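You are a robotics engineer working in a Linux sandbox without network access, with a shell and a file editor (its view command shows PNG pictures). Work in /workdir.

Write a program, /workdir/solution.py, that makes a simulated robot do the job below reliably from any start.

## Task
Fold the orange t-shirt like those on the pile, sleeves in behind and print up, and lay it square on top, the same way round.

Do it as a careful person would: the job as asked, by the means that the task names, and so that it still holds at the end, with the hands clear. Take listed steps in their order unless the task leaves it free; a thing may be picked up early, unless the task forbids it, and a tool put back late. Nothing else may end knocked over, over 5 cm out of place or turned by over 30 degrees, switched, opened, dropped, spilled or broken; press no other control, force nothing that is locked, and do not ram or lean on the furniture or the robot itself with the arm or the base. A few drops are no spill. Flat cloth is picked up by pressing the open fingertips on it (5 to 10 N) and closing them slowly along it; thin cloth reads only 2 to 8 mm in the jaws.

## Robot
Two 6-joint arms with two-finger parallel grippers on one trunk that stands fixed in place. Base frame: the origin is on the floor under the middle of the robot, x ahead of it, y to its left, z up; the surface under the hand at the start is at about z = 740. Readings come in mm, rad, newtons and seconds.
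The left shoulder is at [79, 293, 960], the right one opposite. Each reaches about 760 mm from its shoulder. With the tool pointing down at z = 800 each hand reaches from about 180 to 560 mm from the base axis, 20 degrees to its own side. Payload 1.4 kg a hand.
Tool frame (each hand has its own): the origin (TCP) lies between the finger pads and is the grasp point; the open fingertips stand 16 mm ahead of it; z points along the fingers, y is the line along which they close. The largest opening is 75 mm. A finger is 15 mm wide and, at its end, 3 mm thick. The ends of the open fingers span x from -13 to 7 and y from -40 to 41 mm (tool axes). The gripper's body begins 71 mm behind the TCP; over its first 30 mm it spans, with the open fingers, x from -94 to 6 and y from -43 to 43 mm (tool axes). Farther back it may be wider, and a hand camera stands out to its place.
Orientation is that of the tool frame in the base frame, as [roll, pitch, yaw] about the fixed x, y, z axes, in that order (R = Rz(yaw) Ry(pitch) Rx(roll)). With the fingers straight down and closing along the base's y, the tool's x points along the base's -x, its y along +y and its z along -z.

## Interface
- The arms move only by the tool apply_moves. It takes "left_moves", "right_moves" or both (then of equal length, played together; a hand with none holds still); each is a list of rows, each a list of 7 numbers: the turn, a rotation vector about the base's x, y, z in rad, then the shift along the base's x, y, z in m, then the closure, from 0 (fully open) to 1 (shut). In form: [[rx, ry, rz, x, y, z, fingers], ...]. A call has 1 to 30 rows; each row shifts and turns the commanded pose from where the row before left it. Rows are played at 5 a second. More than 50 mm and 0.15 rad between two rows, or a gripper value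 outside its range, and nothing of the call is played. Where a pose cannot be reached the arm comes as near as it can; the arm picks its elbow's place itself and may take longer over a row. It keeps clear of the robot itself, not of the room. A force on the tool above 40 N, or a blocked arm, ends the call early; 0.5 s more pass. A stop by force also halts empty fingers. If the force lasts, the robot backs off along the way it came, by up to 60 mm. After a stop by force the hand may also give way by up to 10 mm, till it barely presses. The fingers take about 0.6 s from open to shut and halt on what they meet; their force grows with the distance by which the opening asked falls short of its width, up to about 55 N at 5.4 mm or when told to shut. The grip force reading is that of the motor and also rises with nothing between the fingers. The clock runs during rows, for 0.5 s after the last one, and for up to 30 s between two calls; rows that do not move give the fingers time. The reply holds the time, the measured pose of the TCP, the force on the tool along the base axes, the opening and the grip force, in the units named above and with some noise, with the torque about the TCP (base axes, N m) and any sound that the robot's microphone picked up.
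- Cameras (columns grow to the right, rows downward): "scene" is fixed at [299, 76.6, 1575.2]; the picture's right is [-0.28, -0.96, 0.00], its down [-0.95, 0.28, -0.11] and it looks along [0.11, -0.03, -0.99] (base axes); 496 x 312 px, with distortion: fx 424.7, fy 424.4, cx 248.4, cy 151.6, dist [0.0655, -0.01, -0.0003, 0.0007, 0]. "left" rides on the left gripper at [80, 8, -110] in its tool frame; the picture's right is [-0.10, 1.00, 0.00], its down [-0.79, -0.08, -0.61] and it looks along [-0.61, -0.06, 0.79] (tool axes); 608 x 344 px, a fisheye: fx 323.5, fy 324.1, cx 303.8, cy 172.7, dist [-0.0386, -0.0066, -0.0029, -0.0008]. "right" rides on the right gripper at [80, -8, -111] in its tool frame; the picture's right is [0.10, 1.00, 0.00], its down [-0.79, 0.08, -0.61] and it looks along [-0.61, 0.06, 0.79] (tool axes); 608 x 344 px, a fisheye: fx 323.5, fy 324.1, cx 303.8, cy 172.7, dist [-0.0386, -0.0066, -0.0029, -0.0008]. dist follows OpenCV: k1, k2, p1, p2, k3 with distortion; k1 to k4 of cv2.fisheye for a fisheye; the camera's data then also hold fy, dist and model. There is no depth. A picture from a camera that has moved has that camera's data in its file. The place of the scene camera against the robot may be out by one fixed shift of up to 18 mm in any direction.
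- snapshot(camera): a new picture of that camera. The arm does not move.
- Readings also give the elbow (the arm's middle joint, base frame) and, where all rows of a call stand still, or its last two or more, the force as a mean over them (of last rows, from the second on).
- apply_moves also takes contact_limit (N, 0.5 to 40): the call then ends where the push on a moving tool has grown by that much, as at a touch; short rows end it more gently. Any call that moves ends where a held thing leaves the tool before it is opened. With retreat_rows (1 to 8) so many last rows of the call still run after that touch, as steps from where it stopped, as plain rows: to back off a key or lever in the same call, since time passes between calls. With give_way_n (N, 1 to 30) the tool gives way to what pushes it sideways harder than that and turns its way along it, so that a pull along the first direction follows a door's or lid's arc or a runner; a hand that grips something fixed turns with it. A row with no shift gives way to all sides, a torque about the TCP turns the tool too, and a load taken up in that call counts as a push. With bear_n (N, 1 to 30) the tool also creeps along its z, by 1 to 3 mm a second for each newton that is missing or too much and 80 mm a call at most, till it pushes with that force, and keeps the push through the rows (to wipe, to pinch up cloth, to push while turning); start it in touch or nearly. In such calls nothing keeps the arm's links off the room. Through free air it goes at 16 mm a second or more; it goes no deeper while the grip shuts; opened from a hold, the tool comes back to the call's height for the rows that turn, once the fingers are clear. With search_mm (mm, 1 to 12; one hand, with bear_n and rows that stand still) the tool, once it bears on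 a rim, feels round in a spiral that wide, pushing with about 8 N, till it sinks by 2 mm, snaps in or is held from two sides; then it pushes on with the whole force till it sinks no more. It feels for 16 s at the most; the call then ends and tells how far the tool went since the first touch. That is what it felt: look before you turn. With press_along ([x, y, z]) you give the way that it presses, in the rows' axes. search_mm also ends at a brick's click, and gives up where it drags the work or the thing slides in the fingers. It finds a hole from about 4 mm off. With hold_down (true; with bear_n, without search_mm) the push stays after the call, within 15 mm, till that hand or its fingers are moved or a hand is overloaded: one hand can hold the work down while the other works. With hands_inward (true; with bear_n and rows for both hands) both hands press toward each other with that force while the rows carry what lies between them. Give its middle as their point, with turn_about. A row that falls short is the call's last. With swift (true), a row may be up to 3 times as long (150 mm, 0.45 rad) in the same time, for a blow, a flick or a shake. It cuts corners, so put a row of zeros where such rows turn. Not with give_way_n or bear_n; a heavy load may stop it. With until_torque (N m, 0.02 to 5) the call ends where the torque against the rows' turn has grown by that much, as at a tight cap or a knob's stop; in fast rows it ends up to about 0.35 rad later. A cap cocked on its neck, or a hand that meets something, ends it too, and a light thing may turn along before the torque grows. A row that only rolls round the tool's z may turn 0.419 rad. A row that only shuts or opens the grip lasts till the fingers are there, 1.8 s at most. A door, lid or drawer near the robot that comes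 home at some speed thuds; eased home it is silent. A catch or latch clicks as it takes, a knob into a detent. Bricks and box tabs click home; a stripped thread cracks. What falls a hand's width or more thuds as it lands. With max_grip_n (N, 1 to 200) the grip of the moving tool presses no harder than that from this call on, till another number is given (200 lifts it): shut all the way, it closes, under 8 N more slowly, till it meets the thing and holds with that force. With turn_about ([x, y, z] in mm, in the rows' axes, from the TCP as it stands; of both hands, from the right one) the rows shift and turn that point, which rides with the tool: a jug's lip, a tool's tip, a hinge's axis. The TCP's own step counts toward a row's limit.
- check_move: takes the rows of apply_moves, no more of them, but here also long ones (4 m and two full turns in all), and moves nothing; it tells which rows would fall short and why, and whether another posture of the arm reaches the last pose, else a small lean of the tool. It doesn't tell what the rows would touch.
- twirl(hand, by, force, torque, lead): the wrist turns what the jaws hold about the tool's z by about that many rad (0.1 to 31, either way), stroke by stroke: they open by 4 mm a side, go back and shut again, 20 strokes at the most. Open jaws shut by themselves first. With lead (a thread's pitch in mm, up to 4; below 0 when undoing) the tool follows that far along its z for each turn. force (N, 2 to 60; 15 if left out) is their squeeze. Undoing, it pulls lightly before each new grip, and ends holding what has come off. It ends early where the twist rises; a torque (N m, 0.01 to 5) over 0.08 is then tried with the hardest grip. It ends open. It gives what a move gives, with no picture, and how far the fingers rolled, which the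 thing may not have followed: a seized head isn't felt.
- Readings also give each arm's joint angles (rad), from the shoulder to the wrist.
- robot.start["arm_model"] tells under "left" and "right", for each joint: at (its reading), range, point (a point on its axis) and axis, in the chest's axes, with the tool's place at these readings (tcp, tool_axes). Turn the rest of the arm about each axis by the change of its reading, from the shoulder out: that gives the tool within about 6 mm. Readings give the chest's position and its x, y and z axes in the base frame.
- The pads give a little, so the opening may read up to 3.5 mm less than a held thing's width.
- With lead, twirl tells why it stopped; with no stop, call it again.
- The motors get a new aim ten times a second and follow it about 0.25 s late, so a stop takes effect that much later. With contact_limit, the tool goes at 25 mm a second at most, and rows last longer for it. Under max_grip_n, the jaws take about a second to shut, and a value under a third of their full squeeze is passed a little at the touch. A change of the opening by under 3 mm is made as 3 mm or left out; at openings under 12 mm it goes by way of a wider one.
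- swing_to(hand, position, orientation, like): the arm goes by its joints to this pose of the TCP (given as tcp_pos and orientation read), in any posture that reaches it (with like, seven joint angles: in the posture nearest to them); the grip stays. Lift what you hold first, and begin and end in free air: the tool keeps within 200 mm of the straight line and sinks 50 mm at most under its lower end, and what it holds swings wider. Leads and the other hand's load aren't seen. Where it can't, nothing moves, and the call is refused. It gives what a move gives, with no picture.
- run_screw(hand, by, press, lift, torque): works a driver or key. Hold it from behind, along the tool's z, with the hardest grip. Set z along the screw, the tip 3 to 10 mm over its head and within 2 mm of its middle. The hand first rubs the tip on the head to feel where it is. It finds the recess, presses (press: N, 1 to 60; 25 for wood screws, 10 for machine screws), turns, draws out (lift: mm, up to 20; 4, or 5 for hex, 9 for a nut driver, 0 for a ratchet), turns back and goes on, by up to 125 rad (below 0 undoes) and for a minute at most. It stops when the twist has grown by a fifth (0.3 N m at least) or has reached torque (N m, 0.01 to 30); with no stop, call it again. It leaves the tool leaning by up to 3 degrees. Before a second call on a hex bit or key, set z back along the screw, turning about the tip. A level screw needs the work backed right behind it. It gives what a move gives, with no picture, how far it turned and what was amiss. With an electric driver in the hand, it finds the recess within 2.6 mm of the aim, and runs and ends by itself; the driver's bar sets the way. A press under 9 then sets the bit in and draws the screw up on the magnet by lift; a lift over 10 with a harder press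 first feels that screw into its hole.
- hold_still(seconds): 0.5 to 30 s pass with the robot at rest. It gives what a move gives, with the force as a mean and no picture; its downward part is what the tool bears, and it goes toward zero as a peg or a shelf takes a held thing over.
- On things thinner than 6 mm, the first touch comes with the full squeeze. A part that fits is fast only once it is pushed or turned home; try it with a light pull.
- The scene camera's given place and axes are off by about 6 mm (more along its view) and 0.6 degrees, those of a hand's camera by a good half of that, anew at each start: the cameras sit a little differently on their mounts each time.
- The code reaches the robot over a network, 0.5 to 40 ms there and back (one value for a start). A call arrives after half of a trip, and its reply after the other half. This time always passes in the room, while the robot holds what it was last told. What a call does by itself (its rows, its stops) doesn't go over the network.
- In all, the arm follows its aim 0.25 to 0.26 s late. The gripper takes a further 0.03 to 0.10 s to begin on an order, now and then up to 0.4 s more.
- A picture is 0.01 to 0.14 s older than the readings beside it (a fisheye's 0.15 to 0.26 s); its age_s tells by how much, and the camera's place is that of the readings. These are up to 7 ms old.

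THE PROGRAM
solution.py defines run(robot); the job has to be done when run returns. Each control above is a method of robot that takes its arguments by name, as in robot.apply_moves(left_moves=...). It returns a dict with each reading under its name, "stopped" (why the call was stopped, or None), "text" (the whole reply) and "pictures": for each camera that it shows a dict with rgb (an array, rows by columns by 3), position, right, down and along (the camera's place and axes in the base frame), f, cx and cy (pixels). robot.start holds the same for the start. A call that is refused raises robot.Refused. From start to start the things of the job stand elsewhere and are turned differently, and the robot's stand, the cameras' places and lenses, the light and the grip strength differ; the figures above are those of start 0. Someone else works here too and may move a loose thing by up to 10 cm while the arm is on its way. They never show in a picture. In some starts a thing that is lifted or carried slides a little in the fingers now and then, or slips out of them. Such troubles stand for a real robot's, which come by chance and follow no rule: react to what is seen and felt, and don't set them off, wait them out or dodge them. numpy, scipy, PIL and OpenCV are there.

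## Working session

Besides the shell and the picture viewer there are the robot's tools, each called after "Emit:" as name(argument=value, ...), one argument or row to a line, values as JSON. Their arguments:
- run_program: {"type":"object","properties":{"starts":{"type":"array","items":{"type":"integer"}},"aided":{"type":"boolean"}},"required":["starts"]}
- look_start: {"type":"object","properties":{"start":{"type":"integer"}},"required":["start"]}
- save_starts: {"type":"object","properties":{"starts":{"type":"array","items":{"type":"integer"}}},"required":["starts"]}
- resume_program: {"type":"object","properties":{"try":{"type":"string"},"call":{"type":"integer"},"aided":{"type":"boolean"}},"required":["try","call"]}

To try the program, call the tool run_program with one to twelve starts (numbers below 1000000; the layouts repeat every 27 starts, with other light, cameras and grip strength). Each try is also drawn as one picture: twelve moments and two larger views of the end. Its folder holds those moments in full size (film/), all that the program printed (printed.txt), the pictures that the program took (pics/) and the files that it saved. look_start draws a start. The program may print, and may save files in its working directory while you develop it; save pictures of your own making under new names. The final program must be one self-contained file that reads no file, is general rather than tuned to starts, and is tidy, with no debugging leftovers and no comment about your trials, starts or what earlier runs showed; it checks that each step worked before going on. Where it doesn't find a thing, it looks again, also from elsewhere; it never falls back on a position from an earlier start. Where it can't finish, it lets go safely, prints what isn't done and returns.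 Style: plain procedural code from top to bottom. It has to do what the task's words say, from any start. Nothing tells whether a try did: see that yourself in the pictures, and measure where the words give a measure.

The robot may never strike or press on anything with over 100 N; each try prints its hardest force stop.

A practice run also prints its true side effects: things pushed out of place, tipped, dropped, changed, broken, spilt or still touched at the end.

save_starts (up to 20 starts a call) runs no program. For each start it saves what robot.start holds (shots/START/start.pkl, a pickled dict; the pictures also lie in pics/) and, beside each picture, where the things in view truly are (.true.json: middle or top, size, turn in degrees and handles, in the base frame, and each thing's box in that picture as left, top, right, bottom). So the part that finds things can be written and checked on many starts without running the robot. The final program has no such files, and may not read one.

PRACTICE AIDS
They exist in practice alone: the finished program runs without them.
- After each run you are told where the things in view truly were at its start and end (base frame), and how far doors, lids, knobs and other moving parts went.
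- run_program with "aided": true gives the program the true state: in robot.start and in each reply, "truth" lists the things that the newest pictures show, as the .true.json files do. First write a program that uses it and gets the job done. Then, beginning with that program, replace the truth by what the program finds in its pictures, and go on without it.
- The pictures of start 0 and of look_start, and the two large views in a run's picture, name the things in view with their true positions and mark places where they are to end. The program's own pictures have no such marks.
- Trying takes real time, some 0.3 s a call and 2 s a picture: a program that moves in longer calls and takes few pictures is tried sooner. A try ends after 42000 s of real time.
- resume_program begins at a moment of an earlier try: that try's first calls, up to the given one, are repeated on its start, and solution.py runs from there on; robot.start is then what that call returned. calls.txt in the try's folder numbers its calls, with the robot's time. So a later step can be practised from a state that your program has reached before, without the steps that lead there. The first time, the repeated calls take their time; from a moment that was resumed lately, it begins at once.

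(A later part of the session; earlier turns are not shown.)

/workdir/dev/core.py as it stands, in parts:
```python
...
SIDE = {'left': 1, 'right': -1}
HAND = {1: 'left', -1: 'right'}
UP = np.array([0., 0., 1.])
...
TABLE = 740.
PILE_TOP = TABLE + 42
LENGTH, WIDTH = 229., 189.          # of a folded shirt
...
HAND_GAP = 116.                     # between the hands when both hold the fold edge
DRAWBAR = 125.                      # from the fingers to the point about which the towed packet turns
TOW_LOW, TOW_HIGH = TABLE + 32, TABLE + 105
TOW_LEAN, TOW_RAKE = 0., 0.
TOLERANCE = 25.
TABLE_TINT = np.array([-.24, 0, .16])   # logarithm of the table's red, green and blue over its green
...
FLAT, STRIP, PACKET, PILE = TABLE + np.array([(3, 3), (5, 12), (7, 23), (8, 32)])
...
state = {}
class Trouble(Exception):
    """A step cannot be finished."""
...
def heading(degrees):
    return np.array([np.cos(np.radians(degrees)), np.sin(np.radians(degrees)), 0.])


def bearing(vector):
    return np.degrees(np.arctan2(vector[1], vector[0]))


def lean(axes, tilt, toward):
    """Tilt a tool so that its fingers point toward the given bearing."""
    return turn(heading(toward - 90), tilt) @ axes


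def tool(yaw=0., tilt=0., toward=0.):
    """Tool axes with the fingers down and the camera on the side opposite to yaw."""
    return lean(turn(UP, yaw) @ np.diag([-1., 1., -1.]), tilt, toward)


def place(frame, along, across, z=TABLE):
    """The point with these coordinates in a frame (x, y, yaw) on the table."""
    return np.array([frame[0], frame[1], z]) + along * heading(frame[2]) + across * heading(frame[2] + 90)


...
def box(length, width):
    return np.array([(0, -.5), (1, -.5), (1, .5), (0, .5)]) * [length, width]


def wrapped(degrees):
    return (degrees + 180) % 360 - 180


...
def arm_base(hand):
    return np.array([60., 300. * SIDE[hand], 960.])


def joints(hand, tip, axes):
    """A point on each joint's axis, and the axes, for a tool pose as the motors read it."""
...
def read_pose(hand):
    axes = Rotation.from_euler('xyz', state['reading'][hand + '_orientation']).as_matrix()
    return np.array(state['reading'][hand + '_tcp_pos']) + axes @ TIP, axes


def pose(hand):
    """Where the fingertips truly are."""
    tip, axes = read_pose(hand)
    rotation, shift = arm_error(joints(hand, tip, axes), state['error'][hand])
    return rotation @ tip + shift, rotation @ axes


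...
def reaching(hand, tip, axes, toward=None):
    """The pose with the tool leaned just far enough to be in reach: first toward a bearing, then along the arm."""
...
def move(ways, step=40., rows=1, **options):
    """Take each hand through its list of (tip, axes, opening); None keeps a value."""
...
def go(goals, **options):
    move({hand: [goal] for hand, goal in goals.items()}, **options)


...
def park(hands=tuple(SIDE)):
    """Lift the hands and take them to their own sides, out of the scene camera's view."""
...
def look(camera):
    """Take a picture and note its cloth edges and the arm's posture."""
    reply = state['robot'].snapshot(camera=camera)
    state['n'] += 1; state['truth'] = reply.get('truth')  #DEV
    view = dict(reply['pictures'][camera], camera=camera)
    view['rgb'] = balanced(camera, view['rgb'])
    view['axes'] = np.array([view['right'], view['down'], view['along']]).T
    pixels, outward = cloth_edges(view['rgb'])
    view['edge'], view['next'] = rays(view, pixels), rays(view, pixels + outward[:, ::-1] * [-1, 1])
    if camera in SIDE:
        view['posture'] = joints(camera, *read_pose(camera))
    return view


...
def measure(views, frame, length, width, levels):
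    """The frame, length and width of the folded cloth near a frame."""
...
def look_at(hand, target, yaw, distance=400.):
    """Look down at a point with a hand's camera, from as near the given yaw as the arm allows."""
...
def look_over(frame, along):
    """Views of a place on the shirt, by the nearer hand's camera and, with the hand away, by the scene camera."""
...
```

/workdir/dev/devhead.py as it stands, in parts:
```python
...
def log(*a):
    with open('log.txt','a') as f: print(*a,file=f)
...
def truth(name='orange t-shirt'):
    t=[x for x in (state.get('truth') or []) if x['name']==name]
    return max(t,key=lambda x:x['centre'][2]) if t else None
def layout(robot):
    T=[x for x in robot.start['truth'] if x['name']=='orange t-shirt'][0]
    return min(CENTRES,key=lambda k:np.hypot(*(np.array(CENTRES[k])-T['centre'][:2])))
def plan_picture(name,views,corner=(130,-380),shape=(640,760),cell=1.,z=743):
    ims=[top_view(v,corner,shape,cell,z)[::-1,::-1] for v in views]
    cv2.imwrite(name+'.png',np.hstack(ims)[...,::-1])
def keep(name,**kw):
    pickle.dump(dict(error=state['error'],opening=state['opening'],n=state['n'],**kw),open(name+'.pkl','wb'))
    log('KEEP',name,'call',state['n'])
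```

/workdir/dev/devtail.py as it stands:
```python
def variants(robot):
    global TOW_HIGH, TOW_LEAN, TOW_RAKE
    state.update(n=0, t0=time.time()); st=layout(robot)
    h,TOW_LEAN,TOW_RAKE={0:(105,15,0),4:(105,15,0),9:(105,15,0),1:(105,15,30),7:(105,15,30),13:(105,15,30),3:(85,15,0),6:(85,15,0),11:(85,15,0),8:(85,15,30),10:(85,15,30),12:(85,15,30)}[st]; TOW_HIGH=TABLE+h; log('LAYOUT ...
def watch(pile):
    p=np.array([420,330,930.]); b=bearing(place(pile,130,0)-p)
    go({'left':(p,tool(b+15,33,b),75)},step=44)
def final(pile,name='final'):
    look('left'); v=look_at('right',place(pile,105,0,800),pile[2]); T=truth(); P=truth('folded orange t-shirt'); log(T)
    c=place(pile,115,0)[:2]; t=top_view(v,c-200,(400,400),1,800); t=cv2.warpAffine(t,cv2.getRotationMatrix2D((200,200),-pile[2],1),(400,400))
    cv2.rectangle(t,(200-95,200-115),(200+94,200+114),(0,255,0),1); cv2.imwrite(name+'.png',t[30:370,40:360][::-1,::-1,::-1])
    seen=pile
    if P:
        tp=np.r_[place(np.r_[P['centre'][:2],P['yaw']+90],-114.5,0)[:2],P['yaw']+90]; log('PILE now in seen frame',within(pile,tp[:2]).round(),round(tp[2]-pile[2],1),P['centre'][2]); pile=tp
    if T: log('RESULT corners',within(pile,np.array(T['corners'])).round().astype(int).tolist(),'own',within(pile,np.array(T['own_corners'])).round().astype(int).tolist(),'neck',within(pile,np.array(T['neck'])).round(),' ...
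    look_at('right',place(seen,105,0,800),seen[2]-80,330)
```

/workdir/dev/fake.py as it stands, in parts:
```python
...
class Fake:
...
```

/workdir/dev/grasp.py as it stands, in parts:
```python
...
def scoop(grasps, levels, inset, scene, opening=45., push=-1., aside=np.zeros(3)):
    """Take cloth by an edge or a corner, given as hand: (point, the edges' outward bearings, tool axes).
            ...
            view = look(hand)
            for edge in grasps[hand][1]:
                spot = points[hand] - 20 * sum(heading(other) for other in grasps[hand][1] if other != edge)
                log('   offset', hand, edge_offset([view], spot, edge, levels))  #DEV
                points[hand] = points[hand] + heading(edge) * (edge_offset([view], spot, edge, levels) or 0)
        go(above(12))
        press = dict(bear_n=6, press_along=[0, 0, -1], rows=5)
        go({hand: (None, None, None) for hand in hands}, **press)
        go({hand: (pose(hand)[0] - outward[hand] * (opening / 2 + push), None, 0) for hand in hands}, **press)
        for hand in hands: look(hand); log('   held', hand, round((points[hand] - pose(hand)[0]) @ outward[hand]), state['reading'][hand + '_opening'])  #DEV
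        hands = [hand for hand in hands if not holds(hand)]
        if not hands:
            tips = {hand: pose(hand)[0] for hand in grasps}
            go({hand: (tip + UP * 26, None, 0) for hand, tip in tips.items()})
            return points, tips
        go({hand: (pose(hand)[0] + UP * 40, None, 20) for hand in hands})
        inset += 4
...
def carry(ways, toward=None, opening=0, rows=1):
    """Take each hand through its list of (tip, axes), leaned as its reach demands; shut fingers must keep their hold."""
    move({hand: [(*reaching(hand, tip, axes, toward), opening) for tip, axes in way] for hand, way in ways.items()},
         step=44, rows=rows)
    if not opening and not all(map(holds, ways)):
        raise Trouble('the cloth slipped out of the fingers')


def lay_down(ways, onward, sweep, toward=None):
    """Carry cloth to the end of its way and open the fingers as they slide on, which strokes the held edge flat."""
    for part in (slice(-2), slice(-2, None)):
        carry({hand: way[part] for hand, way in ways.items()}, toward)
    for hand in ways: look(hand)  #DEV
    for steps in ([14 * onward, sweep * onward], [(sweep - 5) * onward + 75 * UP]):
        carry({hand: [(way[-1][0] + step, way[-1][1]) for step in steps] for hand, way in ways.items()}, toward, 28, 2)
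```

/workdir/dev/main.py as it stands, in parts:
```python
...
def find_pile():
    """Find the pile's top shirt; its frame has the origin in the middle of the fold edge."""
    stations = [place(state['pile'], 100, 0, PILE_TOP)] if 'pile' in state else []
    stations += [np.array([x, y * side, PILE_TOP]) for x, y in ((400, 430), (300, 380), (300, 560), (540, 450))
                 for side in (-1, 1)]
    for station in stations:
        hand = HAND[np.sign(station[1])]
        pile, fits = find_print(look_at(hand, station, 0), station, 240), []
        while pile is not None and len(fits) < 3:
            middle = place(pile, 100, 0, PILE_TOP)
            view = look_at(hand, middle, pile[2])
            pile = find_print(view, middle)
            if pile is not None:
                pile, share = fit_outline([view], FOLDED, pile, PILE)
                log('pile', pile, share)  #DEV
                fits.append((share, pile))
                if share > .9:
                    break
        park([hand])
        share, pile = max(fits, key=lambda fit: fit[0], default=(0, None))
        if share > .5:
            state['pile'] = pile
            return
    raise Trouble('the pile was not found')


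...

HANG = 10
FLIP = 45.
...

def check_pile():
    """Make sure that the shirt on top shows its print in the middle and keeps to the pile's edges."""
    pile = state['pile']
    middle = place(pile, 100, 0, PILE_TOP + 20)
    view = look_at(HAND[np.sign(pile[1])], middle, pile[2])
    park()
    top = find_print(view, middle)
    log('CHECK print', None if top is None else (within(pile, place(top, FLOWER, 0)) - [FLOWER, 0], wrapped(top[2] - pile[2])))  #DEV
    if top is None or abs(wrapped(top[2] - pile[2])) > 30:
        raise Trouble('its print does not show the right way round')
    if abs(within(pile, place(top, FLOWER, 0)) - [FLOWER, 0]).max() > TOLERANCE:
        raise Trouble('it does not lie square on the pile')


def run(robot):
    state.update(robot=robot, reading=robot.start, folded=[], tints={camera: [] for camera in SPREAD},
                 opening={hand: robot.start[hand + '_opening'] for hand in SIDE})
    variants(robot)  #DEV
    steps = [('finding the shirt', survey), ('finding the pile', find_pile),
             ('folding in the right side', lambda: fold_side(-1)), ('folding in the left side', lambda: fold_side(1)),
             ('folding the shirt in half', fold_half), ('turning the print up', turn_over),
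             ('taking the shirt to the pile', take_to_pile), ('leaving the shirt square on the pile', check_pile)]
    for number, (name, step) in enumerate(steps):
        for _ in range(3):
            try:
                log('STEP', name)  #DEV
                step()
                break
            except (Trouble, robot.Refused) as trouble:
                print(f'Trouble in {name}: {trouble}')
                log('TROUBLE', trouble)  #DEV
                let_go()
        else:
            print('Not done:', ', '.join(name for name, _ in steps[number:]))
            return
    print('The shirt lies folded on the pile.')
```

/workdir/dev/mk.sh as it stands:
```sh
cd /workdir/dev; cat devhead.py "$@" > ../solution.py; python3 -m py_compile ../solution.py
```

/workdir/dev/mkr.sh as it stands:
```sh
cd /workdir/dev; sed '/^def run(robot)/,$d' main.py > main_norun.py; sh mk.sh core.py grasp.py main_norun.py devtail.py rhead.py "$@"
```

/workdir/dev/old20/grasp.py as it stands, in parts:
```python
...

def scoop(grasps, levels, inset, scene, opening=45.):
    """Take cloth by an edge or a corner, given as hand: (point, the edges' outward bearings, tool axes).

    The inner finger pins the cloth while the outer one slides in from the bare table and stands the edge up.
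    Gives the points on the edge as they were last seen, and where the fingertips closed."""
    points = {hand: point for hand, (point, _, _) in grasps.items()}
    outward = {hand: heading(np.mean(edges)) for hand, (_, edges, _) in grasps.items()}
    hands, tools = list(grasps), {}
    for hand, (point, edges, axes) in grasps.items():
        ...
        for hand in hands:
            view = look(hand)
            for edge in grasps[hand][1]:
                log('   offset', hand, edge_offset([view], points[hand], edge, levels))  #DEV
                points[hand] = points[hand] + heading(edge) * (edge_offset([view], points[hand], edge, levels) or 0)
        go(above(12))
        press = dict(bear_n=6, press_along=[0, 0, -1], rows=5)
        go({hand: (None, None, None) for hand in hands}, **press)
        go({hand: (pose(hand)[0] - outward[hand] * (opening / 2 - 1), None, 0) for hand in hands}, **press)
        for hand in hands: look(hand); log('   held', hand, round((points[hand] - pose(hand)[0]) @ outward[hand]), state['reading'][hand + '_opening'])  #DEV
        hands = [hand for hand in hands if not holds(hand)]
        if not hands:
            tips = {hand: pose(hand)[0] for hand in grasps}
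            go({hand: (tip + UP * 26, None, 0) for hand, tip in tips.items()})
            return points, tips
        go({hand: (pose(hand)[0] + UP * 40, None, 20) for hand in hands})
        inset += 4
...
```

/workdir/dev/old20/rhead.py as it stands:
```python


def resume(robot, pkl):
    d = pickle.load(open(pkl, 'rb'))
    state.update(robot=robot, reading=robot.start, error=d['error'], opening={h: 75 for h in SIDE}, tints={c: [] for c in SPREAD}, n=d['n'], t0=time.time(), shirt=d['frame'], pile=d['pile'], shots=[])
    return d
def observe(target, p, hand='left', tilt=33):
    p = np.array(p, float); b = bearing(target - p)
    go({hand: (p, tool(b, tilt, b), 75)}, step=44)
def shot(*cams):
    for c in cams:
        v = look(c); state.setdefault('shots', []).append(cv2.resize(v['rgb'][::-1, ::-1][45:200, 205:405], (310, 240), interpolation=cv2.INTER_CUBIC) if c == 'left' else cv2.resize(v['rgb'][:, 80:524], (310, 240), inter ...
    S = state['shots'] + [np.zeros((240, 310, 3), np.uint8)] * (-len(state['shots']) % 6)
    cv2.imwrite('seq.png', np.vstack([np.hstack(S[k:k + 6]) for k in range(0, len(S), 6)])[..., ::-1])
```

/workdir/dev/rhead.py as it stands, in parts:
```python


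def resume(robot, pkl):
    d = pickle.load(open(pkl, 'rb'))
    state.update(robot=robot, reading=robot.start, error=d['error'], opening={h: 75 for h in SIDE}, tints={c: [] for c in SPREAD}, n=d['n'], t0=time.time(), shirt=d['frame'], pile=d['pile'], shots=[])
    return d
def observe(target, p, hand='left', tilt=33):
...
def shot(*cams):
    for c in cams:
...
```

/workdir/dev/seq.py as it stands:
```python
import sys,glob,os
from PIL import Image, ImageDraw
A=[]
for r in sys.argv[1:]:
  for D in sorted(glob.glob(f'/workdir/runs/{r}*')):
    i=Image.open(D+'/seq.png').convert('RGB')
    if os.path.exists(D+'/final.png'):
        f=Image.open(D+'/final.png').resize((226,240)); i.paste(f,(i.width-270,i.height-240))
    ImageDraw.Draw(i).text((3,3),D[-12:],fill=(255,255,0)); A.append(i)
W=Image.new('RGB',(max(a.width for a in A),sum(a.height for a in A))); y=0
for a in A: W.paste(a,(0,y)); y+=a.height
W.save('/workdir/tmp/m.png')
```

```bash
cd /workdir/dev; python3 seq.py 022; sed -n '/PIECES start/,$p' ../runs/022_start146/log.txt | cut -c1-130 | grep -v look_at
```

```text
PIECES start [([461, -357, 771], -14.0), ([470, -357, 750], -17.0)]
seen [ 344.1 -334.6  -14.1] true [ 349.9 -329.3  -14. ]
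 c34 watch t=36/80 |l [417 333 931] e=[-3  3  1] re=1 tilt=32 op=75.0
 c35 push t=38/83 |r [ 308 -378  858] e=[1 2 0] re=1 tilt=14 op=0.0
 c36 push t=39/85 |r [ 310 -381  781] e=[4 0 3] re=1 tilt=16 op=0.0
 c37 push t=40/86 |r [ 305 -380  748] e=[-1  0  0] re=0 tilt=15 op=0.0
 c38 push t=41/92 |r [ 344 -391  746] e=[-11   2  -2] re=1 tilt=14 op=0.0
force [-3.3, 1.2, 0.8]
 c41 push t=42/100 |r [ 385 -401  748] e=[ 1 -1  0] re=0 tilt=15 op=0.0
force [-2.3, 1.6, 0.1]
 c44 push t=43/106 |r [ 374 -399  744] e=[ 4 -2 -4] re=0 tilt=15 op=0.0
 c45 push t=44/108 |r [ 370 -396  856] e=[ 0  1 -1] re=0 tilt=15 op=0.0
PIECES point push 50 at v=-60 [([515, -352, 771], 5.0), ([512, -354, 750], -2.0)]
 c51 push t=50/123 |r [ 553 -484  867] e=[27 -7  9] re=9 tilt=13 op=74.7
   !! right hand OOR: row 15 (row 15: joint 4 at its end (1 is at the shoulder); short by 7.0 mm and 0.035 rad)
 c52 push t=51/125 |r [ 500 -466  779] e=[-26  10   1] re=7 tilt=19 op=74.7
 c53 push t=52/127 |r [ 524 -476  745] e=[-2  1 -3] re=1 tilt=16 op=74.7
 c54 push t=54/132 |r [ 521 -423  743] e=[  1 -12  -5] re=2 tilt=14 op=74.7
force [8.3, -4.5, 0.0]
 c57 push t=55/141 |r [ 518 -371  746] e=[ 1  1 -2] re=1 tilt=15 op=74.7
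force [5.2, -3.0, -0.2]
 c60 push t=56/147 |r [ 515 -375  748] e=[-5 11  2] re=1 tilt=16 op=74.7
 c61 push t=57/150 |r [ 518 -387  847] e=[-1 -1 -8] re=1 tilt=16 op=74.7
PIECES line push 75 from outside [([504, -265, 771], 10.0), ([500, -273, 750], 8.0)]
 c67 push t=63/166 |r [ 370 -338  864] e=[ 1 -3  6] re=1 tilt=15 op=74.7
 c68 push t=64/168 |r [ 373 -334  784] e=[3 0 6] re=2 tilt=17 op=74.7
 c69 push t=65/169 |r [ 368 -333  747] e=[-1  1 -1] re=1 tilt=15 op=74.7
 c70 push t=67/179 |r [ 461 -349  747] e=[-9  1 -1] re=1 tilt=14 op=74.7
force [-4.8, 1.0, 1.5]
 c73 push t=69/193 |r [ 553 -346  749] e=[ 4 -6  1] re=0 tilt=15 op=74.7
force [-7.9, 0.4, 1.2]
 c76 push t=70/199 |r [ 546 -350  741] e=[ 1  9 -9] re=1 tilt=15 op=74.7
 c77 push t=71/201 |r [ 544 -360  854] e=[ 0 -2 -6] re=1 tilt=15 op=74.7
PIECES arc 45 R120 [([593, -211, 771], 44.0), ([595, -228, 750], 42.0)]
 c83 run t=76/217 |r [ 591 -214  846] e=[-3 -3  4] re=1 tilt=16 op=74.7
 c84 run t=77/220 |r [ 597 -210  801] e=[ 4  0 11] re=1 tilt=16 op=74.7
 c85 run t=79/224 |r [ 597 -210  786] e=[  0   0 -15] re=0 tilt=16 op=74.7
 c86 run t=81/234 |r [ 603 -262  779] e=[ 6 28 -7] re=4 tilt=18 op=74.7
 c89 run t=82/242 |r [ 589 -285  840] e=[-14 -22 -28] re=5 tilt=14 op=74.7
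PIECES top drag -80 y [([594, -261, 771], 48.0), ([596, -276, 750], 46.0)]
```

View /workdir/tmp/m.png

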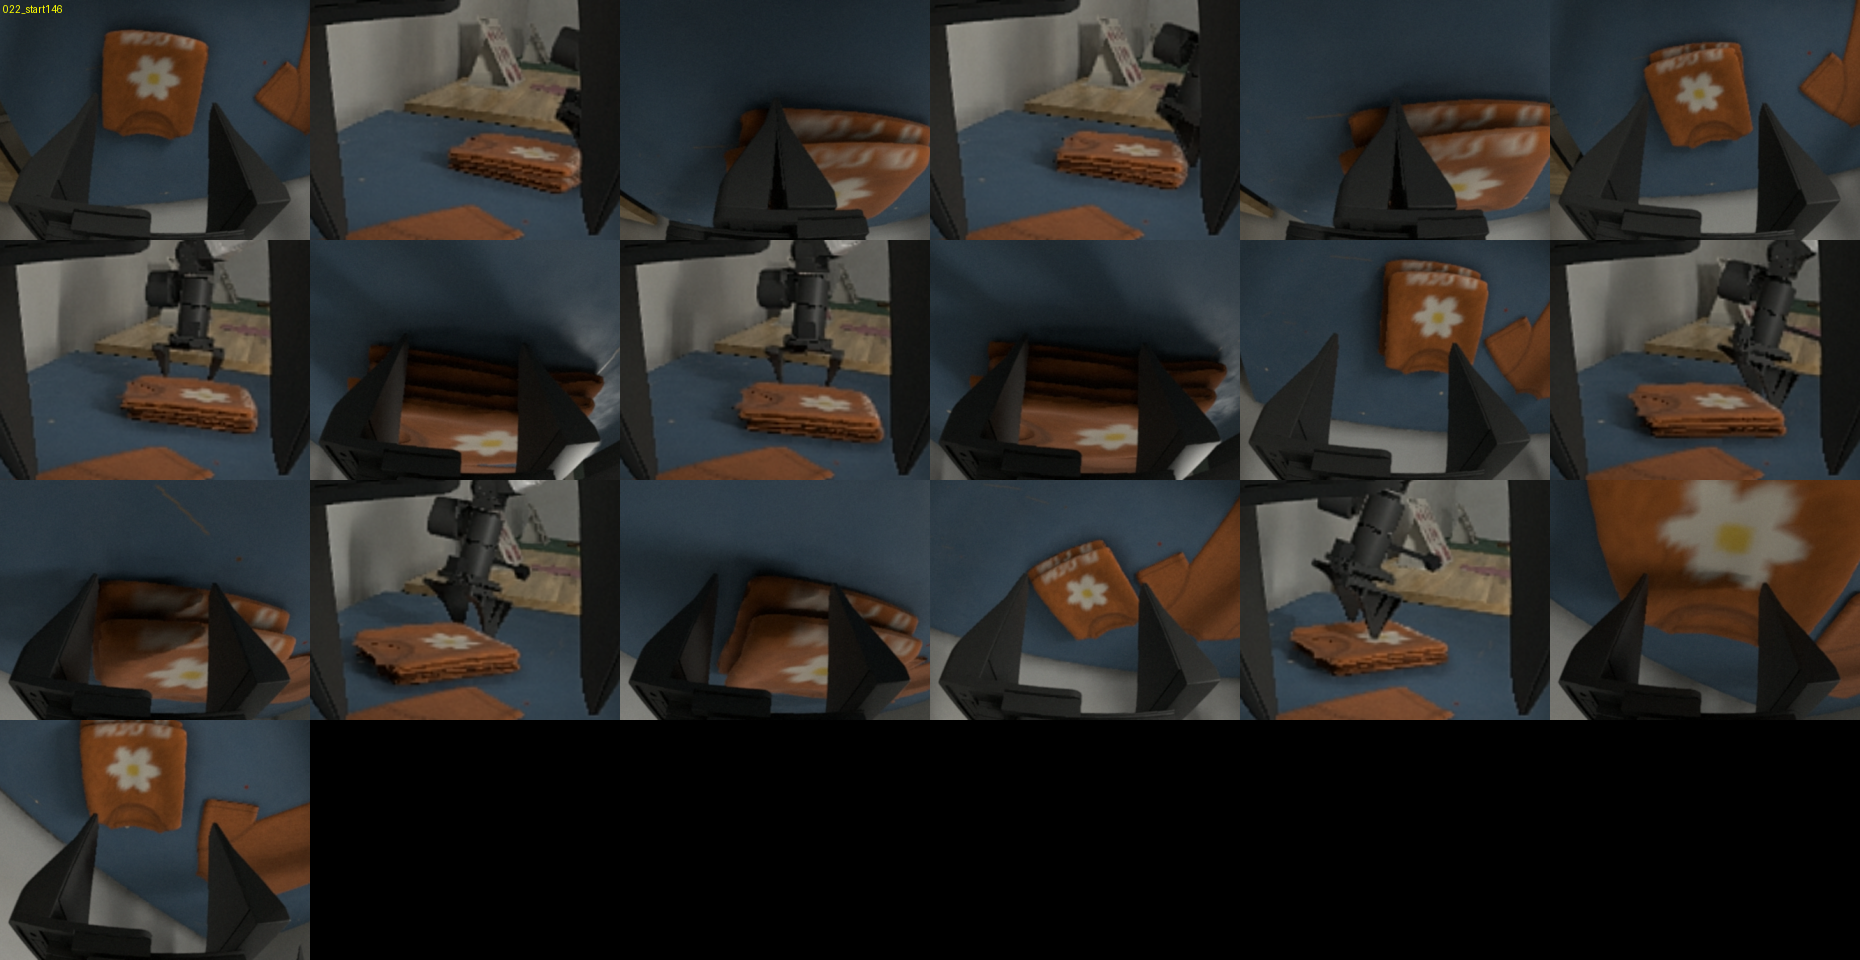

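```bash
cd /workdir/dev; cat > e15.py <<'E'


def slide(hand, poses, height, force=4, opening=75):
    tip, axes = reaching(hand, *poses[0])
    go({hand: (tip * [1, 1, 0] + UP * (height + 70), axes, opening)}, step=44)
    go({hand: (tip * [1, 1, 0] + UP * (height + 5), axes, opening)})
    press = dict(bear_n=force, press_along=[0, 0, -1])
    go({hand: (None, None, None)}, rows=6, **press)
    for part in np.array_split(np.arange(1, len(poses)), 2):
        z = pose(hand)[0][2]
        move({hand: [(*reaching(hand, np.r_[poses[k][0][:2], z], poses[k][1]), None) for k in part]}, step=15, **press)
        log('force', state['reading'][hand + '_ft_force']); shot('scene', 'right')
    go({hand: (pose(hand)[0] + UP * 30, None, None)})
    go({hand: (pose(hand)[0] + UP * 70, None, None)})


def run(robot):
    d = resume(robot, '/workdir/runs/018_start108/half.pkl')
    packet = d['frame']
    observe(np.array([430, 80, 740.]), (330, -170, 900), 'right', 25)
    goal = np.array([390., 120, TABLE])
    middle = place(packet, 108, 0)
    lead = (goal - middle) / np.linalg.norm(goal - middle) * 45
    slide('left', [(p, tool(bearing(p - arm_base('left')))) for p in np.linspace(middle + lead, goal + lead, 5)], PACKET[1])
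    park(['left']); shot('scene', 'right'); log(truth())
    T = truth(); goal = np.r_[T['centre'][:2], TABLE]
    arm = bearing(goal - arm_base('left'))
    slide('left', [(goal, tool(arm + a)) for a in np.linspace(-90, 90, 7)], PACKET[1])
    park(['left']); shot('scene', 'right'); log(truth())
    park()
    pile = d['pile']; middle = place(pile, 112, 0); goal = np.array([400., -200, TABLE])
    observe(goal, (420, 250, 930))
    slide('right', [(p, tool(0)) for p in np.linspace(middle, goal, 5)], PILE_TOP)
    look_at('right', goal + 42 * UP, 0); log([(x['centre'], x['yaw'] + 90) for x in state['truth'] if 'folded' in x['name']])
    slide('right', [(goal, tool(a)) for a in np.linspace(-45, 45, 5)], PILE_TOP, 8)
    look_at('right', goal + 42 * UP, 0); log([(x['centre'], x['yaw'] + 90) for x in state['truth'] if 'folded' in x['name']])
E
sh mkr.sh e15.py
```

```text
(no output)
```

Emit:
resume_program(
  try="018_start108",
  call=100,
  aided=true,
)

```text
start 108: the program ran to its end; ended at 183 s after 59 calls; force stops 0; side effects: stall pile was pushed out of place; picture: runs/023_start108/film.png
truly, at the start (base frame, mm): orange t-shirt middle [529.0, -1.0, 742.0], its own corners (two of the hem, then the upper outer ends) [[313.0, -188.0, 742.0], [284.0, 144.0, 742.0], [621.0, 260.0, 743.0], [666.0, -243.0, 743.0]], the middle of its top edge [731.0, 17.0, 742.0], 100% lying open; folded orange t-shirt middle [452.0, -438.0, 771.0], turned -90.0 degrees; folded orange t-shirt middle [462.0, -435.0, 750.0], turned -93.0 degrees
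truly, at the end (base frame, mm): orange t-shirt middle [381.0, 117.0, 752.0], its own corners (two of the hem, then the upper outer ends) [[287.0, 168.0, 759.0], [311.0, 53.0, 767.0], [342.0, 149.0, 752.0], [350.0, 97.0, 758.0]], the middle of its top edge [261.0, 117.0, 742.0], 29% lying open; folded orange t-shirt middle [420.0, -206.0, 771.0], turned -70.0 degrees; folded orange t-shirt middle [428.0, -197.0, 750.0], turned -72.0 degrees
```

```bash
cd /workdir/dev; python3 seq.py 023; cat ../runs/023_start108/log.txt | cut -c1-230 | grep -v look_at
```

```text
 c101 observe t=114/7 |r [ 330 -173  901] e=[ 0 -3  1] re=1 tilt=25 op=74.9
 c102 slide t=117/11 |l [507  30 835] e=[-2  0  2] re=1 tilt=11 op=74.9
 c103 slide t=118/33 |l [511  29 773] e=[ 2 -2  5] re=1 tilt=12 op=74.9
 c104 slide t=120/70 |l [511  27 761] e=[  0  -1 -13] re=0 tilt=12 op=74.9
 c105 slide t=122/121 |l [455  74 751] e=[ 23 -15 -10] re=6 tilt=6 op=74.9
force [5.7, -3.9, 6.2]
 c108 slide t=124/191 |l [364 149 750] e=[10  2 -1] re=1 tilt=1 op=74.9
force [4.5, -3.0, 10.2]
 c111 slide t=125/209 |l [331 165 758] e=[-33  17 -21] re=7 tilt=6 op=74.9
 c112 slide t=126/221 |l [325 167 828] e=[-6  2  0] re=1 tilt=7 op=74.9
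 c113 park t=128/224 |l [282 437 934] e=[ 2 -3  4] re=1 tilt=1 op=74.9
{'name': 'orange t-shirt', 'centre': [375.0, 129.0, 752.0], 'corners': [[258.0, 187.0, 758.0], [301.0, 18.0, 763.0], [503.0, 55.0, 751.0], [459.0, 247.0, 750.0]], 'top_z': 776.0, 'own_corners': [[476.0, 90.0, 762.0], [430.0, 210.0
 c116 slide t=133/235 |l [372 134 835] e=[-3  5  2] re=1 tilt=1 op=74.9
 c117 slide t=134/241 |l [382 125 771] e=[ 7 -4  3] re=1 tilt=1 op=74.9
 c118 slide t=136/268 |l [381 125 754] e=[ -1   0 -16] re=0 tilt=1 op=74.9
 c119 slide t=139/318 |l [375 131 751] e=[ 0  2 -3] re=2 tilt=0 op=74.9
force [-0.7, 0.5, 5.9]
 c122 slide t=143/375 |l [382 127 751] e=[ 7 -2  0] re=2 tilt=2 op=74.9
force [-0.6, 1.4, 8.8]
 c125 slide t=144/388 |l [372 130 761] e=[-10   4 -20] re=2 tilt=1 op=74.9
 c126 slide t=145/393 |l [371 131 829] e=[-2  1 -2] re=0 tilt=0 op=74.9
 c127 park t=147/395 |l [281 438 937] e=[ 1 -2  7] re=1 tilt=0 op=74.9
{'name': 'orange t-shirt', 'centre': [381.0, 117.0, 752.0], 'corners': [[272.0, 215.0, 749.0], [269.0, 27.0, 744.0], [485.0, 37.0, 760.0], [475.0, 211.0, 762.0]], 'top_z': 775.0, 'own_corners': [[287.0, 168.0, 759.0], [311.0, 53.0
 c130 park t=150/400 |l [281 439 935] e=[ 1 -1  5] re=0 tilt=0 op=74.9 |r [ 279 -437  927] e=[-1  3 -3] re=2 tilt=1 op=74.9
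 c131 observe t=155/404 |l [419 254 927] e=[-1  4 -3] re=1 tilt=32 op=74.9
 c132 slide t=156/405 |r [ 458 -438  855] e=[-1 -1  3] re=1 tilt=0 op=74.9
 c133 slide t=157/407 |r [ 464 -438  791] e=[ 6 -1  4] re=1 tilt=1 op=74.9
 c134 slide t=159/409 |r [ 465 -438  777] e=[  1  -1 -14] re=0 tilt=1 op=74.9
 c135 slide t=161/414 |r [ 437 -332  774] e=[  8 -14  -3] re=3 tilt=2 op=74.6
force [5.2, -3.7, 9.7]
 c138 slide t=164/422 |r [ 397 -197  773] e=[-3  3 -2] re=1 tilt=1 op=74.6
force [-2.7, -4.1, 5.4]
 c141 slide t=165/425 |r [ 381 -192  779] e=[-16   4 -24] re=3 tilt=4 op=74.9
 c142 slide t=166/427 |r [ 384 -191  852] e=[3 1 3] re=1 tilt=3 op=74.9
[([391.0, -201.0, 771.0], 1.0), ([401.0, -199.0, 750.0], -2.0)]
 c146 slide t=171/432 |r [ 395 -200  857] e=[-5  0  5] re=1 tilt=1 op=74.9
 c147 slide t=172/433 |r [ 410 -200  791] e=[10  0  4] re=2 tilt=2 op=74.9
 c148 slide t=173/436 |r [ 410 -200  776] e=[  0  -1 -15] re=0 tilt=2 op=74.9
 c149 slide t=176/441 |r [ 385 -193  773] e=[-15   7  -3] re=3 tilt=3 op=74.9
force [-6.7, 1.0, 8.0]
 c152 slide t=178/449 |r [ 398 -209  772] e=[-2 -9 -1] re=1 tilt=0 op=74.9
force [0.4, 1.5, 12.0]
 c155 slide t=179/453 |r [ 401 -208  778] e=[  2   1 -24] re=2 tilt=0 op=74.9
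 c156 slide t=180/455 |r [ 406 -206  846] e=[ 6  2 -1] re=1 tilt=2 op=74.9
[([420.0, -206.0, 771.0], 20.0), ([428.0, -197.0, 750.0], 18.0)]
```

View /workdir/tmp/m.png

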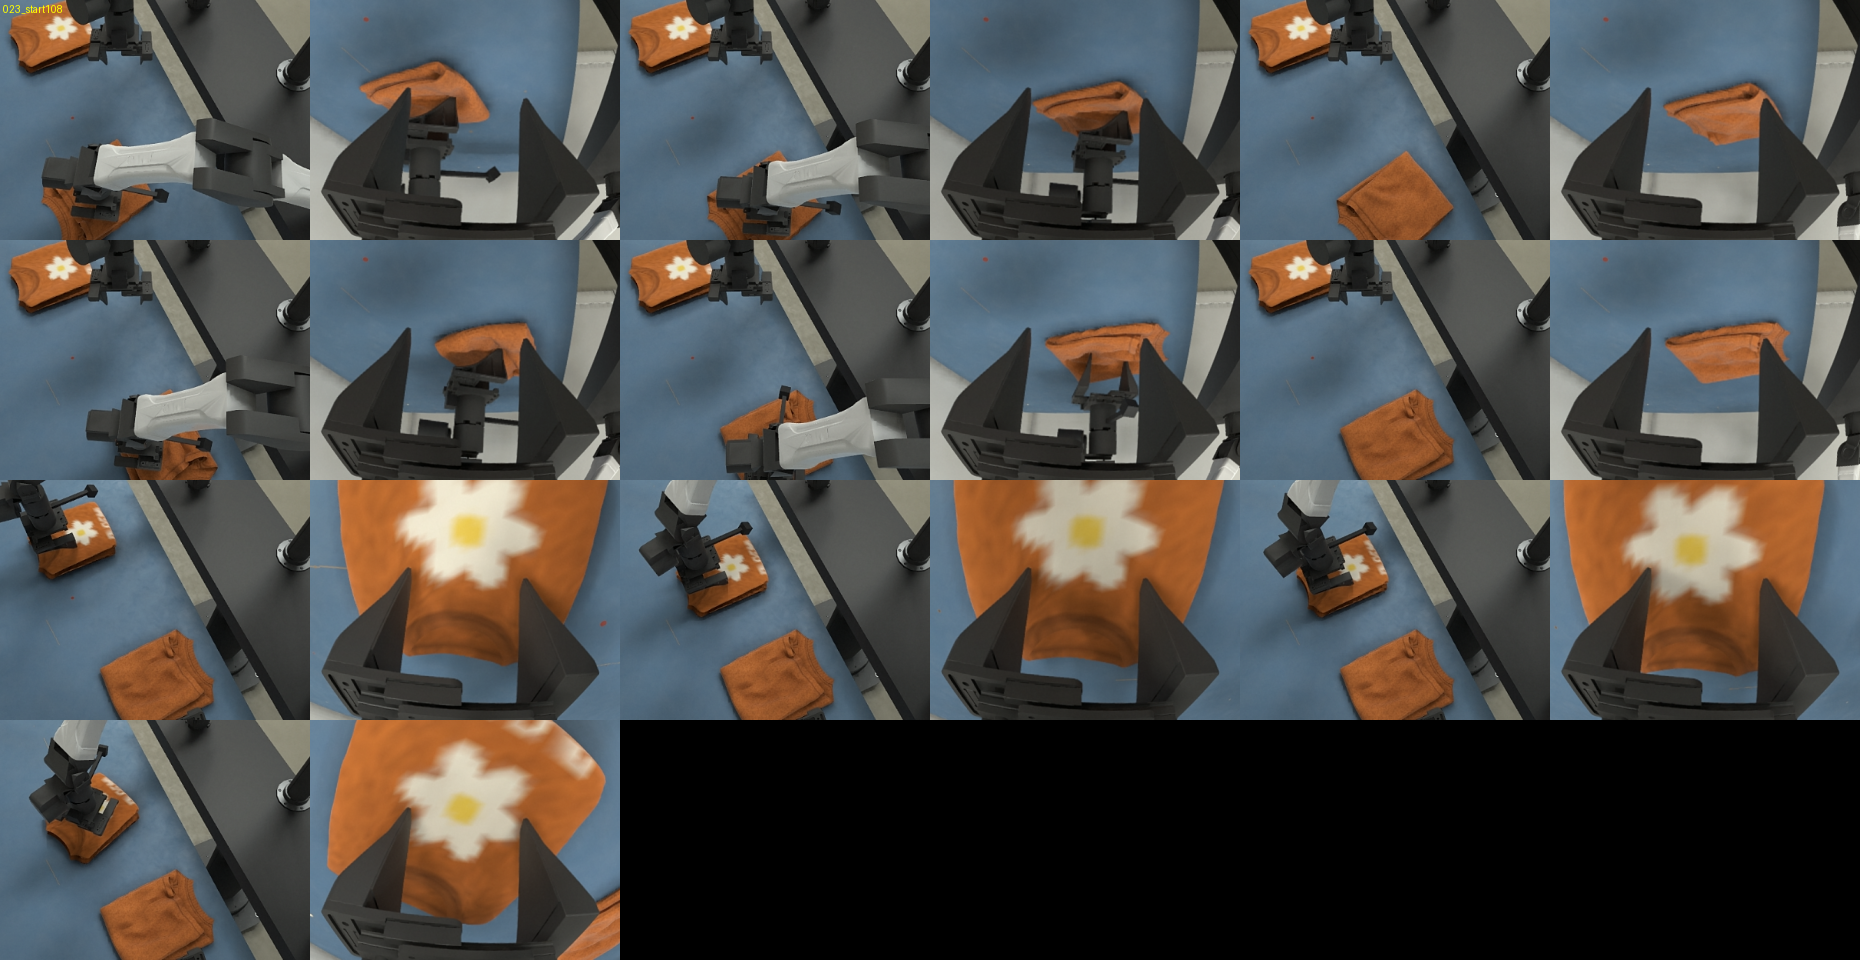

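```bash
cd /workdir/dev; python3 - <<'E'
g=open('old20/grasp.py').read()
g=g.replace("def scoop(grasps, levels, inset, scene, opening=45.):","def scoop(grasps, levels, inset, scene, opening=45., push=-1.):")
g=g.replace("outward[hand] * (opening / 2 - 1), None, 0)","outward[hand] * (opening / 2 + push), None, 0)")
g+='''

def slide(hand, start, end, yaws=(None, None)):
    """Press the open fingertips on something flat at one point and slide it to another, turning it from yaw to yaw."""
    def bearing_down(point, yaw):
        return reaching(hand, point, tool(bearing(point - arm_base(hand)) if yaw is None else yaw))

    for height in 70, 6:
        go({hand: (*bearing_down(start + UP * height, yaws[0]), 75)}, step=44)
    press = dict(bear_n=4, press_along=[0, 0, -1])
    go({hand: (None, None, None)}, rows=6, **press)
    shift, lag = (end - start) * [1, 1, 0], np.zeros(3)
    start = pose(hand)[0]
    for shares in np.array_split(np.linspace(0, 1, 10)[1:], [4, 8]):
        level = start * [1, 1, 0] + UP * pose(hand)[0][2]
        way = [(*bearing_down(level + k * shift, yaws[0] and yaws[0] + k * (yaws[1] - yaws[0])), None) for k in shares]
        move({hand: way}, step=15, **press)
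        lag += (way[-1][0] - pose(hand)[0]) * [1, 1, 0]
    go({hand: (pose(hand)[0] - lag + UP * 12, None, None)}, rows=2)
    go({hand: (pose(hand)[0] + UP * 90, None, None)})
'''
open('grasp.py','w').write(g)
s=open('old20/main.py').read()
s=s[:s.index('HANG = 10')]+'''# ---------------------------------------------------------------- laying the shirt on the pile

def find_packet():
    """Measure the folded shirt. Gives its length and the scene camera's view of it."""
    views = look_over(state['shirt'], LENGTH / 2)
    plan_picture('packet' if abs(wrapped(state['shirt'][2])) < 90 else 'turned', views, corner=place(state['shirt'], 115, 0)[:2] - 200, shape=(400, 400), z=752); log(truth())  #DEV
    packet, length, width = measure(views, state['shirt'], LENGTH, WIDTH, PACKET)
    keep('half' if abs(wrapped(packet[2])) < 90 else 'turned', frame=packet, pile=state['pile'], home=state.get('home'), length=length, width=width)  #DEV
    if abs(length - LENGTH) > 2 * TOLERANCE or abs(width - WIDTH) > 2 * TOLERANCE:
        raise Trouble('the folded shirt is not the right size')
    state['shirt'] = packet
    return length, views[-1]


def turn_round():
    """Slide the packet away from the pile's side of the table and turn it till its fold edge is the far one."""
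    side = -int(np.sign(state['pile'][1]))
    hand, spot = HAND[side], np.array([365., 150. * side, PACKET[1]])
    for _ in range(5):
        length = find_packet()[0]
        packet = state['shirt']
        middle = place(packet, length / 2, 0, PACKET[1])
        shift, spin = spot - middle, wrapped(180 - packet[2])
        if np.linalg.norm(shift) > 45:
            lead = 45 * shift / np.linalg.norm(shift)
            slide(hand, middle + lead, spot + lead)
            state['shirt'] = packet + shift
        elif abs(spin) > 16:
            arm, stroke = bearing(spot - arm_base(hand)), spin * 1.08
            slide(hand, middle, spot, (arm - stroke / 2, arm + stroke / 2))
            state['shirt'] = np.r_[spot[:2] + [length / 2, 0], 180]
        else:
            return
    raise Trouble('the folded shirt could not be turned round')


def shift_pile(goal, height, tolerance):
    """Slide the pile till its middle lies at a point."""
    hand = HAND[np.sign(state['home'][1])]
    for _ in range(4):
        middle = place(state['pile'], LENGTH / 2, 0, height)
        shift = (goal - middle) * [1, 1, 0]
        if np.linalg.norm(shift) < tolerance:
            return
        slide(hand, middle, middle + shift)
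        state['pile'] = state['pile'] + shift
        find_pile()
    raise Trouble('the pile does not slide')


def fetch_pile():
    """Draw the pile in beside the packet, where both hands reach over it."""
    if 'home' not in state:
        find_pile()
        state['home'] = state['pile']
    home = state['home']
    breadth = abs(box(LENGTH, WIDTH) - [LENGTH / 2, 0]).max(0) @ abs(heading(home[2])[1::-1])
    shift_pile(np.array([390., np.sign(home[1]) * breadth, TABLE]), PILE_TOP, 25)


def lay_on_pile():
    """Lift the packet by its fold edge with both hands till it hangs, and lay it out on the pile with the print up."""
    length, scene = find_packet()
    packet, pile = state['shirt'], state['pile']

    def facing(side, direction):
        return tool(direction - 90 * side, 33, direction - 90 * side)

    away = wrapped(packet[2] + 180)
    grasps = {hand: (place(packet, 0, -side * HAND_GAP / 2), [away], lean(facing(side, away), 11, packet[2]))
              for hand, side in SIDE.items()}
    tips = scoop(grasps, PACKET, 22, scene, 40, 4)[1]
    gap = np.linalg.norm(tips['left'] - tips['right'])

    def both_hands(path, directions):
        return {hand: [(point + side * gap / 2 * heading(direction + 90), facing(side, direction))
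                       for point, direction in zip(path, directions)] for hand, side in SIDE.items()}

    start = (tips['left'] + tips['right']) / 2 + UP * 26
    top = place(pile, LENGTH + 20, 0, PILE_TOP + length + 10)
    lifted = place(packet, length / 2, 0, top[2])
    end = place(pile, 35, 0, PILE_TOP + 30)
    carry(both_hands(np.linspace(start, lifted, 9)[1:], [away] * 8)); shot('scene')
    carry(both_hands(np.linspace(lifted, top, 13)[1:], np.linspace(away, pile[2], 13)[1:])); shot('scene', 'right')
    way = both_hands(np.linspace(top, end, 13)[1:], [pile[2]] * 12)
    for part in slice(0, 3), slice(3, 7): carry({hand: w[part] for hand, w in way.items()}); shot('scene', 'right')  #DEV
    way = {hand: w[7:] for hand, w in way.items()}  #DEV
    lay_down(way, -heading(pile[2]), 35)
    park()
    final(pile, 'laid')  #DEV


def return_pile():
    """Slide the pile back to where it stood."""
    shift_pile(place(state['home'], LENGTH / 2, 0), PILE_TOP + 22, 15)
    final(state['pile'])  #DEV


'''+s[s.index('def check_pile'):]
s=s.replace("""('turning the print up', turn_over),
             ('taking the shirt to the pile', take_to_pile), ('leaving the shirt square on the pile', check_pile)]""","""('turning the shirt round', turn_round),
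             ('drawing the pile near', fetch_pile), ('laying the shirt on the pile', lay_on_pile),
             ('putting the pile back', return_pile), ('leaving the shirt square on the pile', check_pile)]""")
s=s.replace("hand = HAND[np.sign(station[1])]","hand = HAND[np.sign(station[1])]")
open('main.py','w').write(s)
t=open('devtail.py').read()
t=t.replace("look('left'); v=look_at(","v=look_at(")
a=t.index('    global TOW_HIGH'); b=t.index('def watch')
t=t[:a]+"    state.update(n=0, t0=time.time(), shots=[]); log('LAYOUT',layout(robot))\n"+t[b:]
open('devtail.py','w').write(t)
c=open('core.py').read()
c=c.replace("""DRAWBAR = 125.                      # from the fingers to the point about which the towed packet turns
TOW_LOW, TOW_HIGH = TABLE + 32, TABLE + 105
TOW_LEAN, TOW_RAKE = 0., 0.
""","")
open('core.py','w').write(c)
E
cat > e16.py <<'E'


def run(robot):
    d = resume(robot, '/workdir/runs/018_start108/half.pkl')
    turn_round()
    fetch_pile()
    lay_on_pile()
    return_pile()
E
sh mkr.sh e16.py
cat > dryr.py <<'E'
from fake import *
open('log.txt','w'); R=Fake(0); R.Refused=KeyError
S.look=lambda c:dict(R.start['pictures'][c],camera=c,axes=np.eye(3),edge=np.zeros((0,3)),next=np.zeros((0,3)),posture=S.joints('left',*S.read_pose('left')))
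S.check_unmoved=lambda s:0; S.final=lambda *p:0; S.measure=lambda v,f,l,w,lv:(f,l,w); S.find_pile=lambda:0
if len(sys.argv)>2:
    r=S.resume
    def res(*a):
        d=r(*a); S.state['pile']=S.state['pile'].copy(); S.state['pile'][2]=float(sys.argv[2]); return d
    S.resume=res
S.run(R); print(''.join(l.replace(' e=[0 0 0] re=0','') for l in open('log.txt') if l.strip()!='!!' and 'park' not in l and 'look_at' not in l and 'None' not in l and 'KEEP' not in l)[-int(sys.argv[1]):])
E
python3 dryr.py 4500; python3 dryr.py 4500 -25 | grep 'lay_\|??'; python3 dryr.py 4500 32 | grep 'lay_\|??'
```

```text
 c104 slide t=9/0 |l [516  32 833] tilt=16 op=75
 c105 slide t=10/0 |l [516  32 769] tilt=13 op=75
 c106 slide t=12/0 |l [516  32 747] e=[  0   0 -22] re=0 tilt=13 op=75
 c107 slide t=14/0 |l [433  97 748] e=[0 0 1] re=0 tilt=0 op=75
 c108 slide t=16/0 |l [350 162 749] e=[0 0 1] re=0 tilt=0 op=75
 c109 slide t=17/0 |l [329 178 749] tilt=0 op=75
 c110 slide t=18/0 |l [329 178 761] tilt=0 op=75
 c111 slide t=19/0 |l [329 178 851] tilt=0 op=75
 c115 slide t=30/1 |l [365 150 833] tilt=0 op=75
 c116 slide t=30/1 |l [365 150 769] tilt=0 op=75
 c117 slide t=32/1 |l [365 150 750] e=[  0   0 -19] re=0 tilt=0 op=75
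 c118 slide t=35/1 |l [365 150 749] e=[ 0  0 -1] re=0 tilt=0 op=75
 c119 slide t=38/1 |l [365 150 747] e=[ 0  0 -2] re=0 tilt=0 op=75
 c120 slide t=39/1 |l [365 150 747] tilt=0 op=75
 c121 slide t=40/1 |l [365 150 759] tilt=0 op=75
 c122 slide t=41/1 |l [365 150 849] tilt=0 op=75
 c126 slide t=48/1 |r [ 461 -437  852] tilt=0 op=75
 c127 slide t=48/1 |r [ 461 -437  788] tilt=0 op=75
 c128 slide t=50/1 |r [ 460 -437  742] e=[ -1   0 -46] re=0 tilt=0 op=75
 c129 slide t=53/1 |r [ 429 -285  742] e=[0 0 1] re=0 tilt=0 op=75
 c130 slide t=56/1 |r [ 397 -133  742] tilt=0 op=75
 c131 slide t=57/1 |r [389 -95 742] tilt=0 op=75
 c132 slide t=58/1 |r [389 -95 754] tilt=0 op=75
 c133 slide t=59/1 |r [389 -95 844] tilt=0 op=75
 c137 scoop t=68/1 |l [477 208 833] tilt=35 op=40 |r [477  92 833] tilt=46 op=40
 c138 scoop t=69/1 |l [477 208 798] tilt=35 op=40 |r [477  92 798] tilt=44 op=40
 c139 scoop t=69/1 |l [477 208 782] tilt=35 op=40 |r [477  92 782] tilt=44 op=40
 c140 scoop t=70/1 |l [477 208 752] tilt=35 op=40 |r [477  92 752] tilt=44 op=40
 c141 scoop t=72/1 |l [477 208 746] e=[ 0  0 -6] re=0 tilt=35 op=40 |r [477  92 738] e=[  0   0 -14] re=0 tilt=44 op=40
 c142 scoop t=73/1 |l [453 208 746] tilt=35 op=3 |r [453  92 738] tilt=44 op=3
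   held left 26 3
   held right 26 3
 c143 scoop t=74/1 |l [453 208 772] tilt=35 op=3 |r [453  92 764] tilt=44 op=3
 c144 lay_on_pile t=76/1 |l [ 365  208 1021] tilt=33 op=3 |r [ 365   92 1021] tilt=34 op=3
 c145 lay_on_pile t=79/2 |l [ 524  -36 1021] tilt=47 op=3 |r [ 525 -153 1021] tilt=38 op=3
 c146 lay_on_pile t=80/2 |l [471 -36 969] tilt=36 op=3 |r [ 471 -153  969] tilt=33 op=3
 c147 lay_on_pile t=82/2 |l [399 -37 899] tilt=33 op=3 |r [ 400 -153  899] tilt=33 op=3
 c148 lay_down t=83/2 |l [346 -37 847] tilt=33 op=3 |r [ 346 -154  847] tilt=33 op=3
 c149 lay_down t=84/2 |l [310 -37 812] tilt=33 op=3 |r [ 311 -154  812] tilt=33 op=3
 c150 lay_down t=85/2 |l [275 -38 812] tilt=33 op=28 |r [ 276 -154  812] tilt=33 op=28
 c151 lay_down t=86/2 |l [280 -38 887] tilt=33 op=28 |r [ 281 -154  887] tilt=33 op=28
 c153 slide t=92/2 |r [390 -95 874] tilt=0 op=75
 c154 slide t=93/2 |r [390 -95 810] tilt=0 op=75
 c155 slide t=95/2 |r [389 -96 742] e=[ -1  -1 -68] re=0 tilt=0 op=75
 c156 slide t=97/2 |r [ 421 -248  743] tilt=0 op=75
 c157 slide t=100/2 |r [ 452 -400  742] e=[ 0  0 -1] re=0 tilt=0 op=75
 c158 slide t=101/2 |r [ 460 -438  742] tilt=0 op=75
 c159 slide t=102/2 |r [ 460 -438  754] tilt=0 op=75
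 c160 slide t=103/2 |r [ 460 -438  844] tilt=0 op=75

 c144 lay_on_pile t=76/1 |l [ 365  208 1021] tilt=33 op=3 |r [ 365   92 1021] tilt=34 op=3
 c145 lay_on_pile t=80/2 |l [ 536 -138 1021] tilt=59 op=3 |r [ 487 -244 1021] tilt=33 op=3
 c146 lay_on_pile t=81/2 |l [ 488 -116  969] tilt=47 op=3 |r [ 439 -221  969] tilt=33 op=3
 c147 lay_on_pile t=82/2 |l [423 -85 899] tilt=35 op=3 |r [ 374 -191  899] tilt=33 op=3
 c148 lay_down t=83/2 |l [375 -63 847] tilt=33 op=3 |r [ 326 -168  847] tilt=33 op=3
 c149 lay_down t=84/2 |l [343 -48 812] tilt=33 op=3 |r [ 293 -153  812] tilt=33 op=3
 c150 lay_down t=85/2 |l [311 -33 812] tilt=33 op=28 |r [ 262 -138  812] tilt=33 op=28
 c151 lay_down t=86/2 |l [315 -35 887] tilt=33 op=28 |r [ 266 -140  887] tilt=33 op=28
 c144 lay_on_pile t=74/1 |l [ 365  208 1021] tilt=33 op=3 |r [ 365   92 1021] tilt=34 op=3
 c145 lay_on_pile t=77/1 |l [ 473  -20 1021] tilt=34 op=3 |r [ 535 -119 1021] tilt=38 op=3
 c146 lay_on_pile t=78/1 |l [428 -49 969] tilt=33 op=3 |r [ 490 -147  969] tilt=33 op=3
 c147 lay_on_pile t=80/1 |l [367 -86 899] tilt=33 op=3 |r [ 429 -185  899] tilt=33 op=3
 c148 lay_down t=81/1 |l [ 322 -115  847] tilt=33 op=3 |r [ 384 -213  847] tilt=33 op=3
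 c149 lay_down t=82/1 |l [ 292 -134  812] tilt=33 op=3 |r [ 353 -232  812] tilt=33 op=3
 c150 lay_down t=83/1 |l [ 262 -152  812] tilt=33 op=28 |r [ 324 -251  812] tilt=33 op=28
 c151 lay_down t=84/1 |l [ 266 -149  887] tilt=33 op=28 |r [ 328 -248  887] tilt=33 op=28
```

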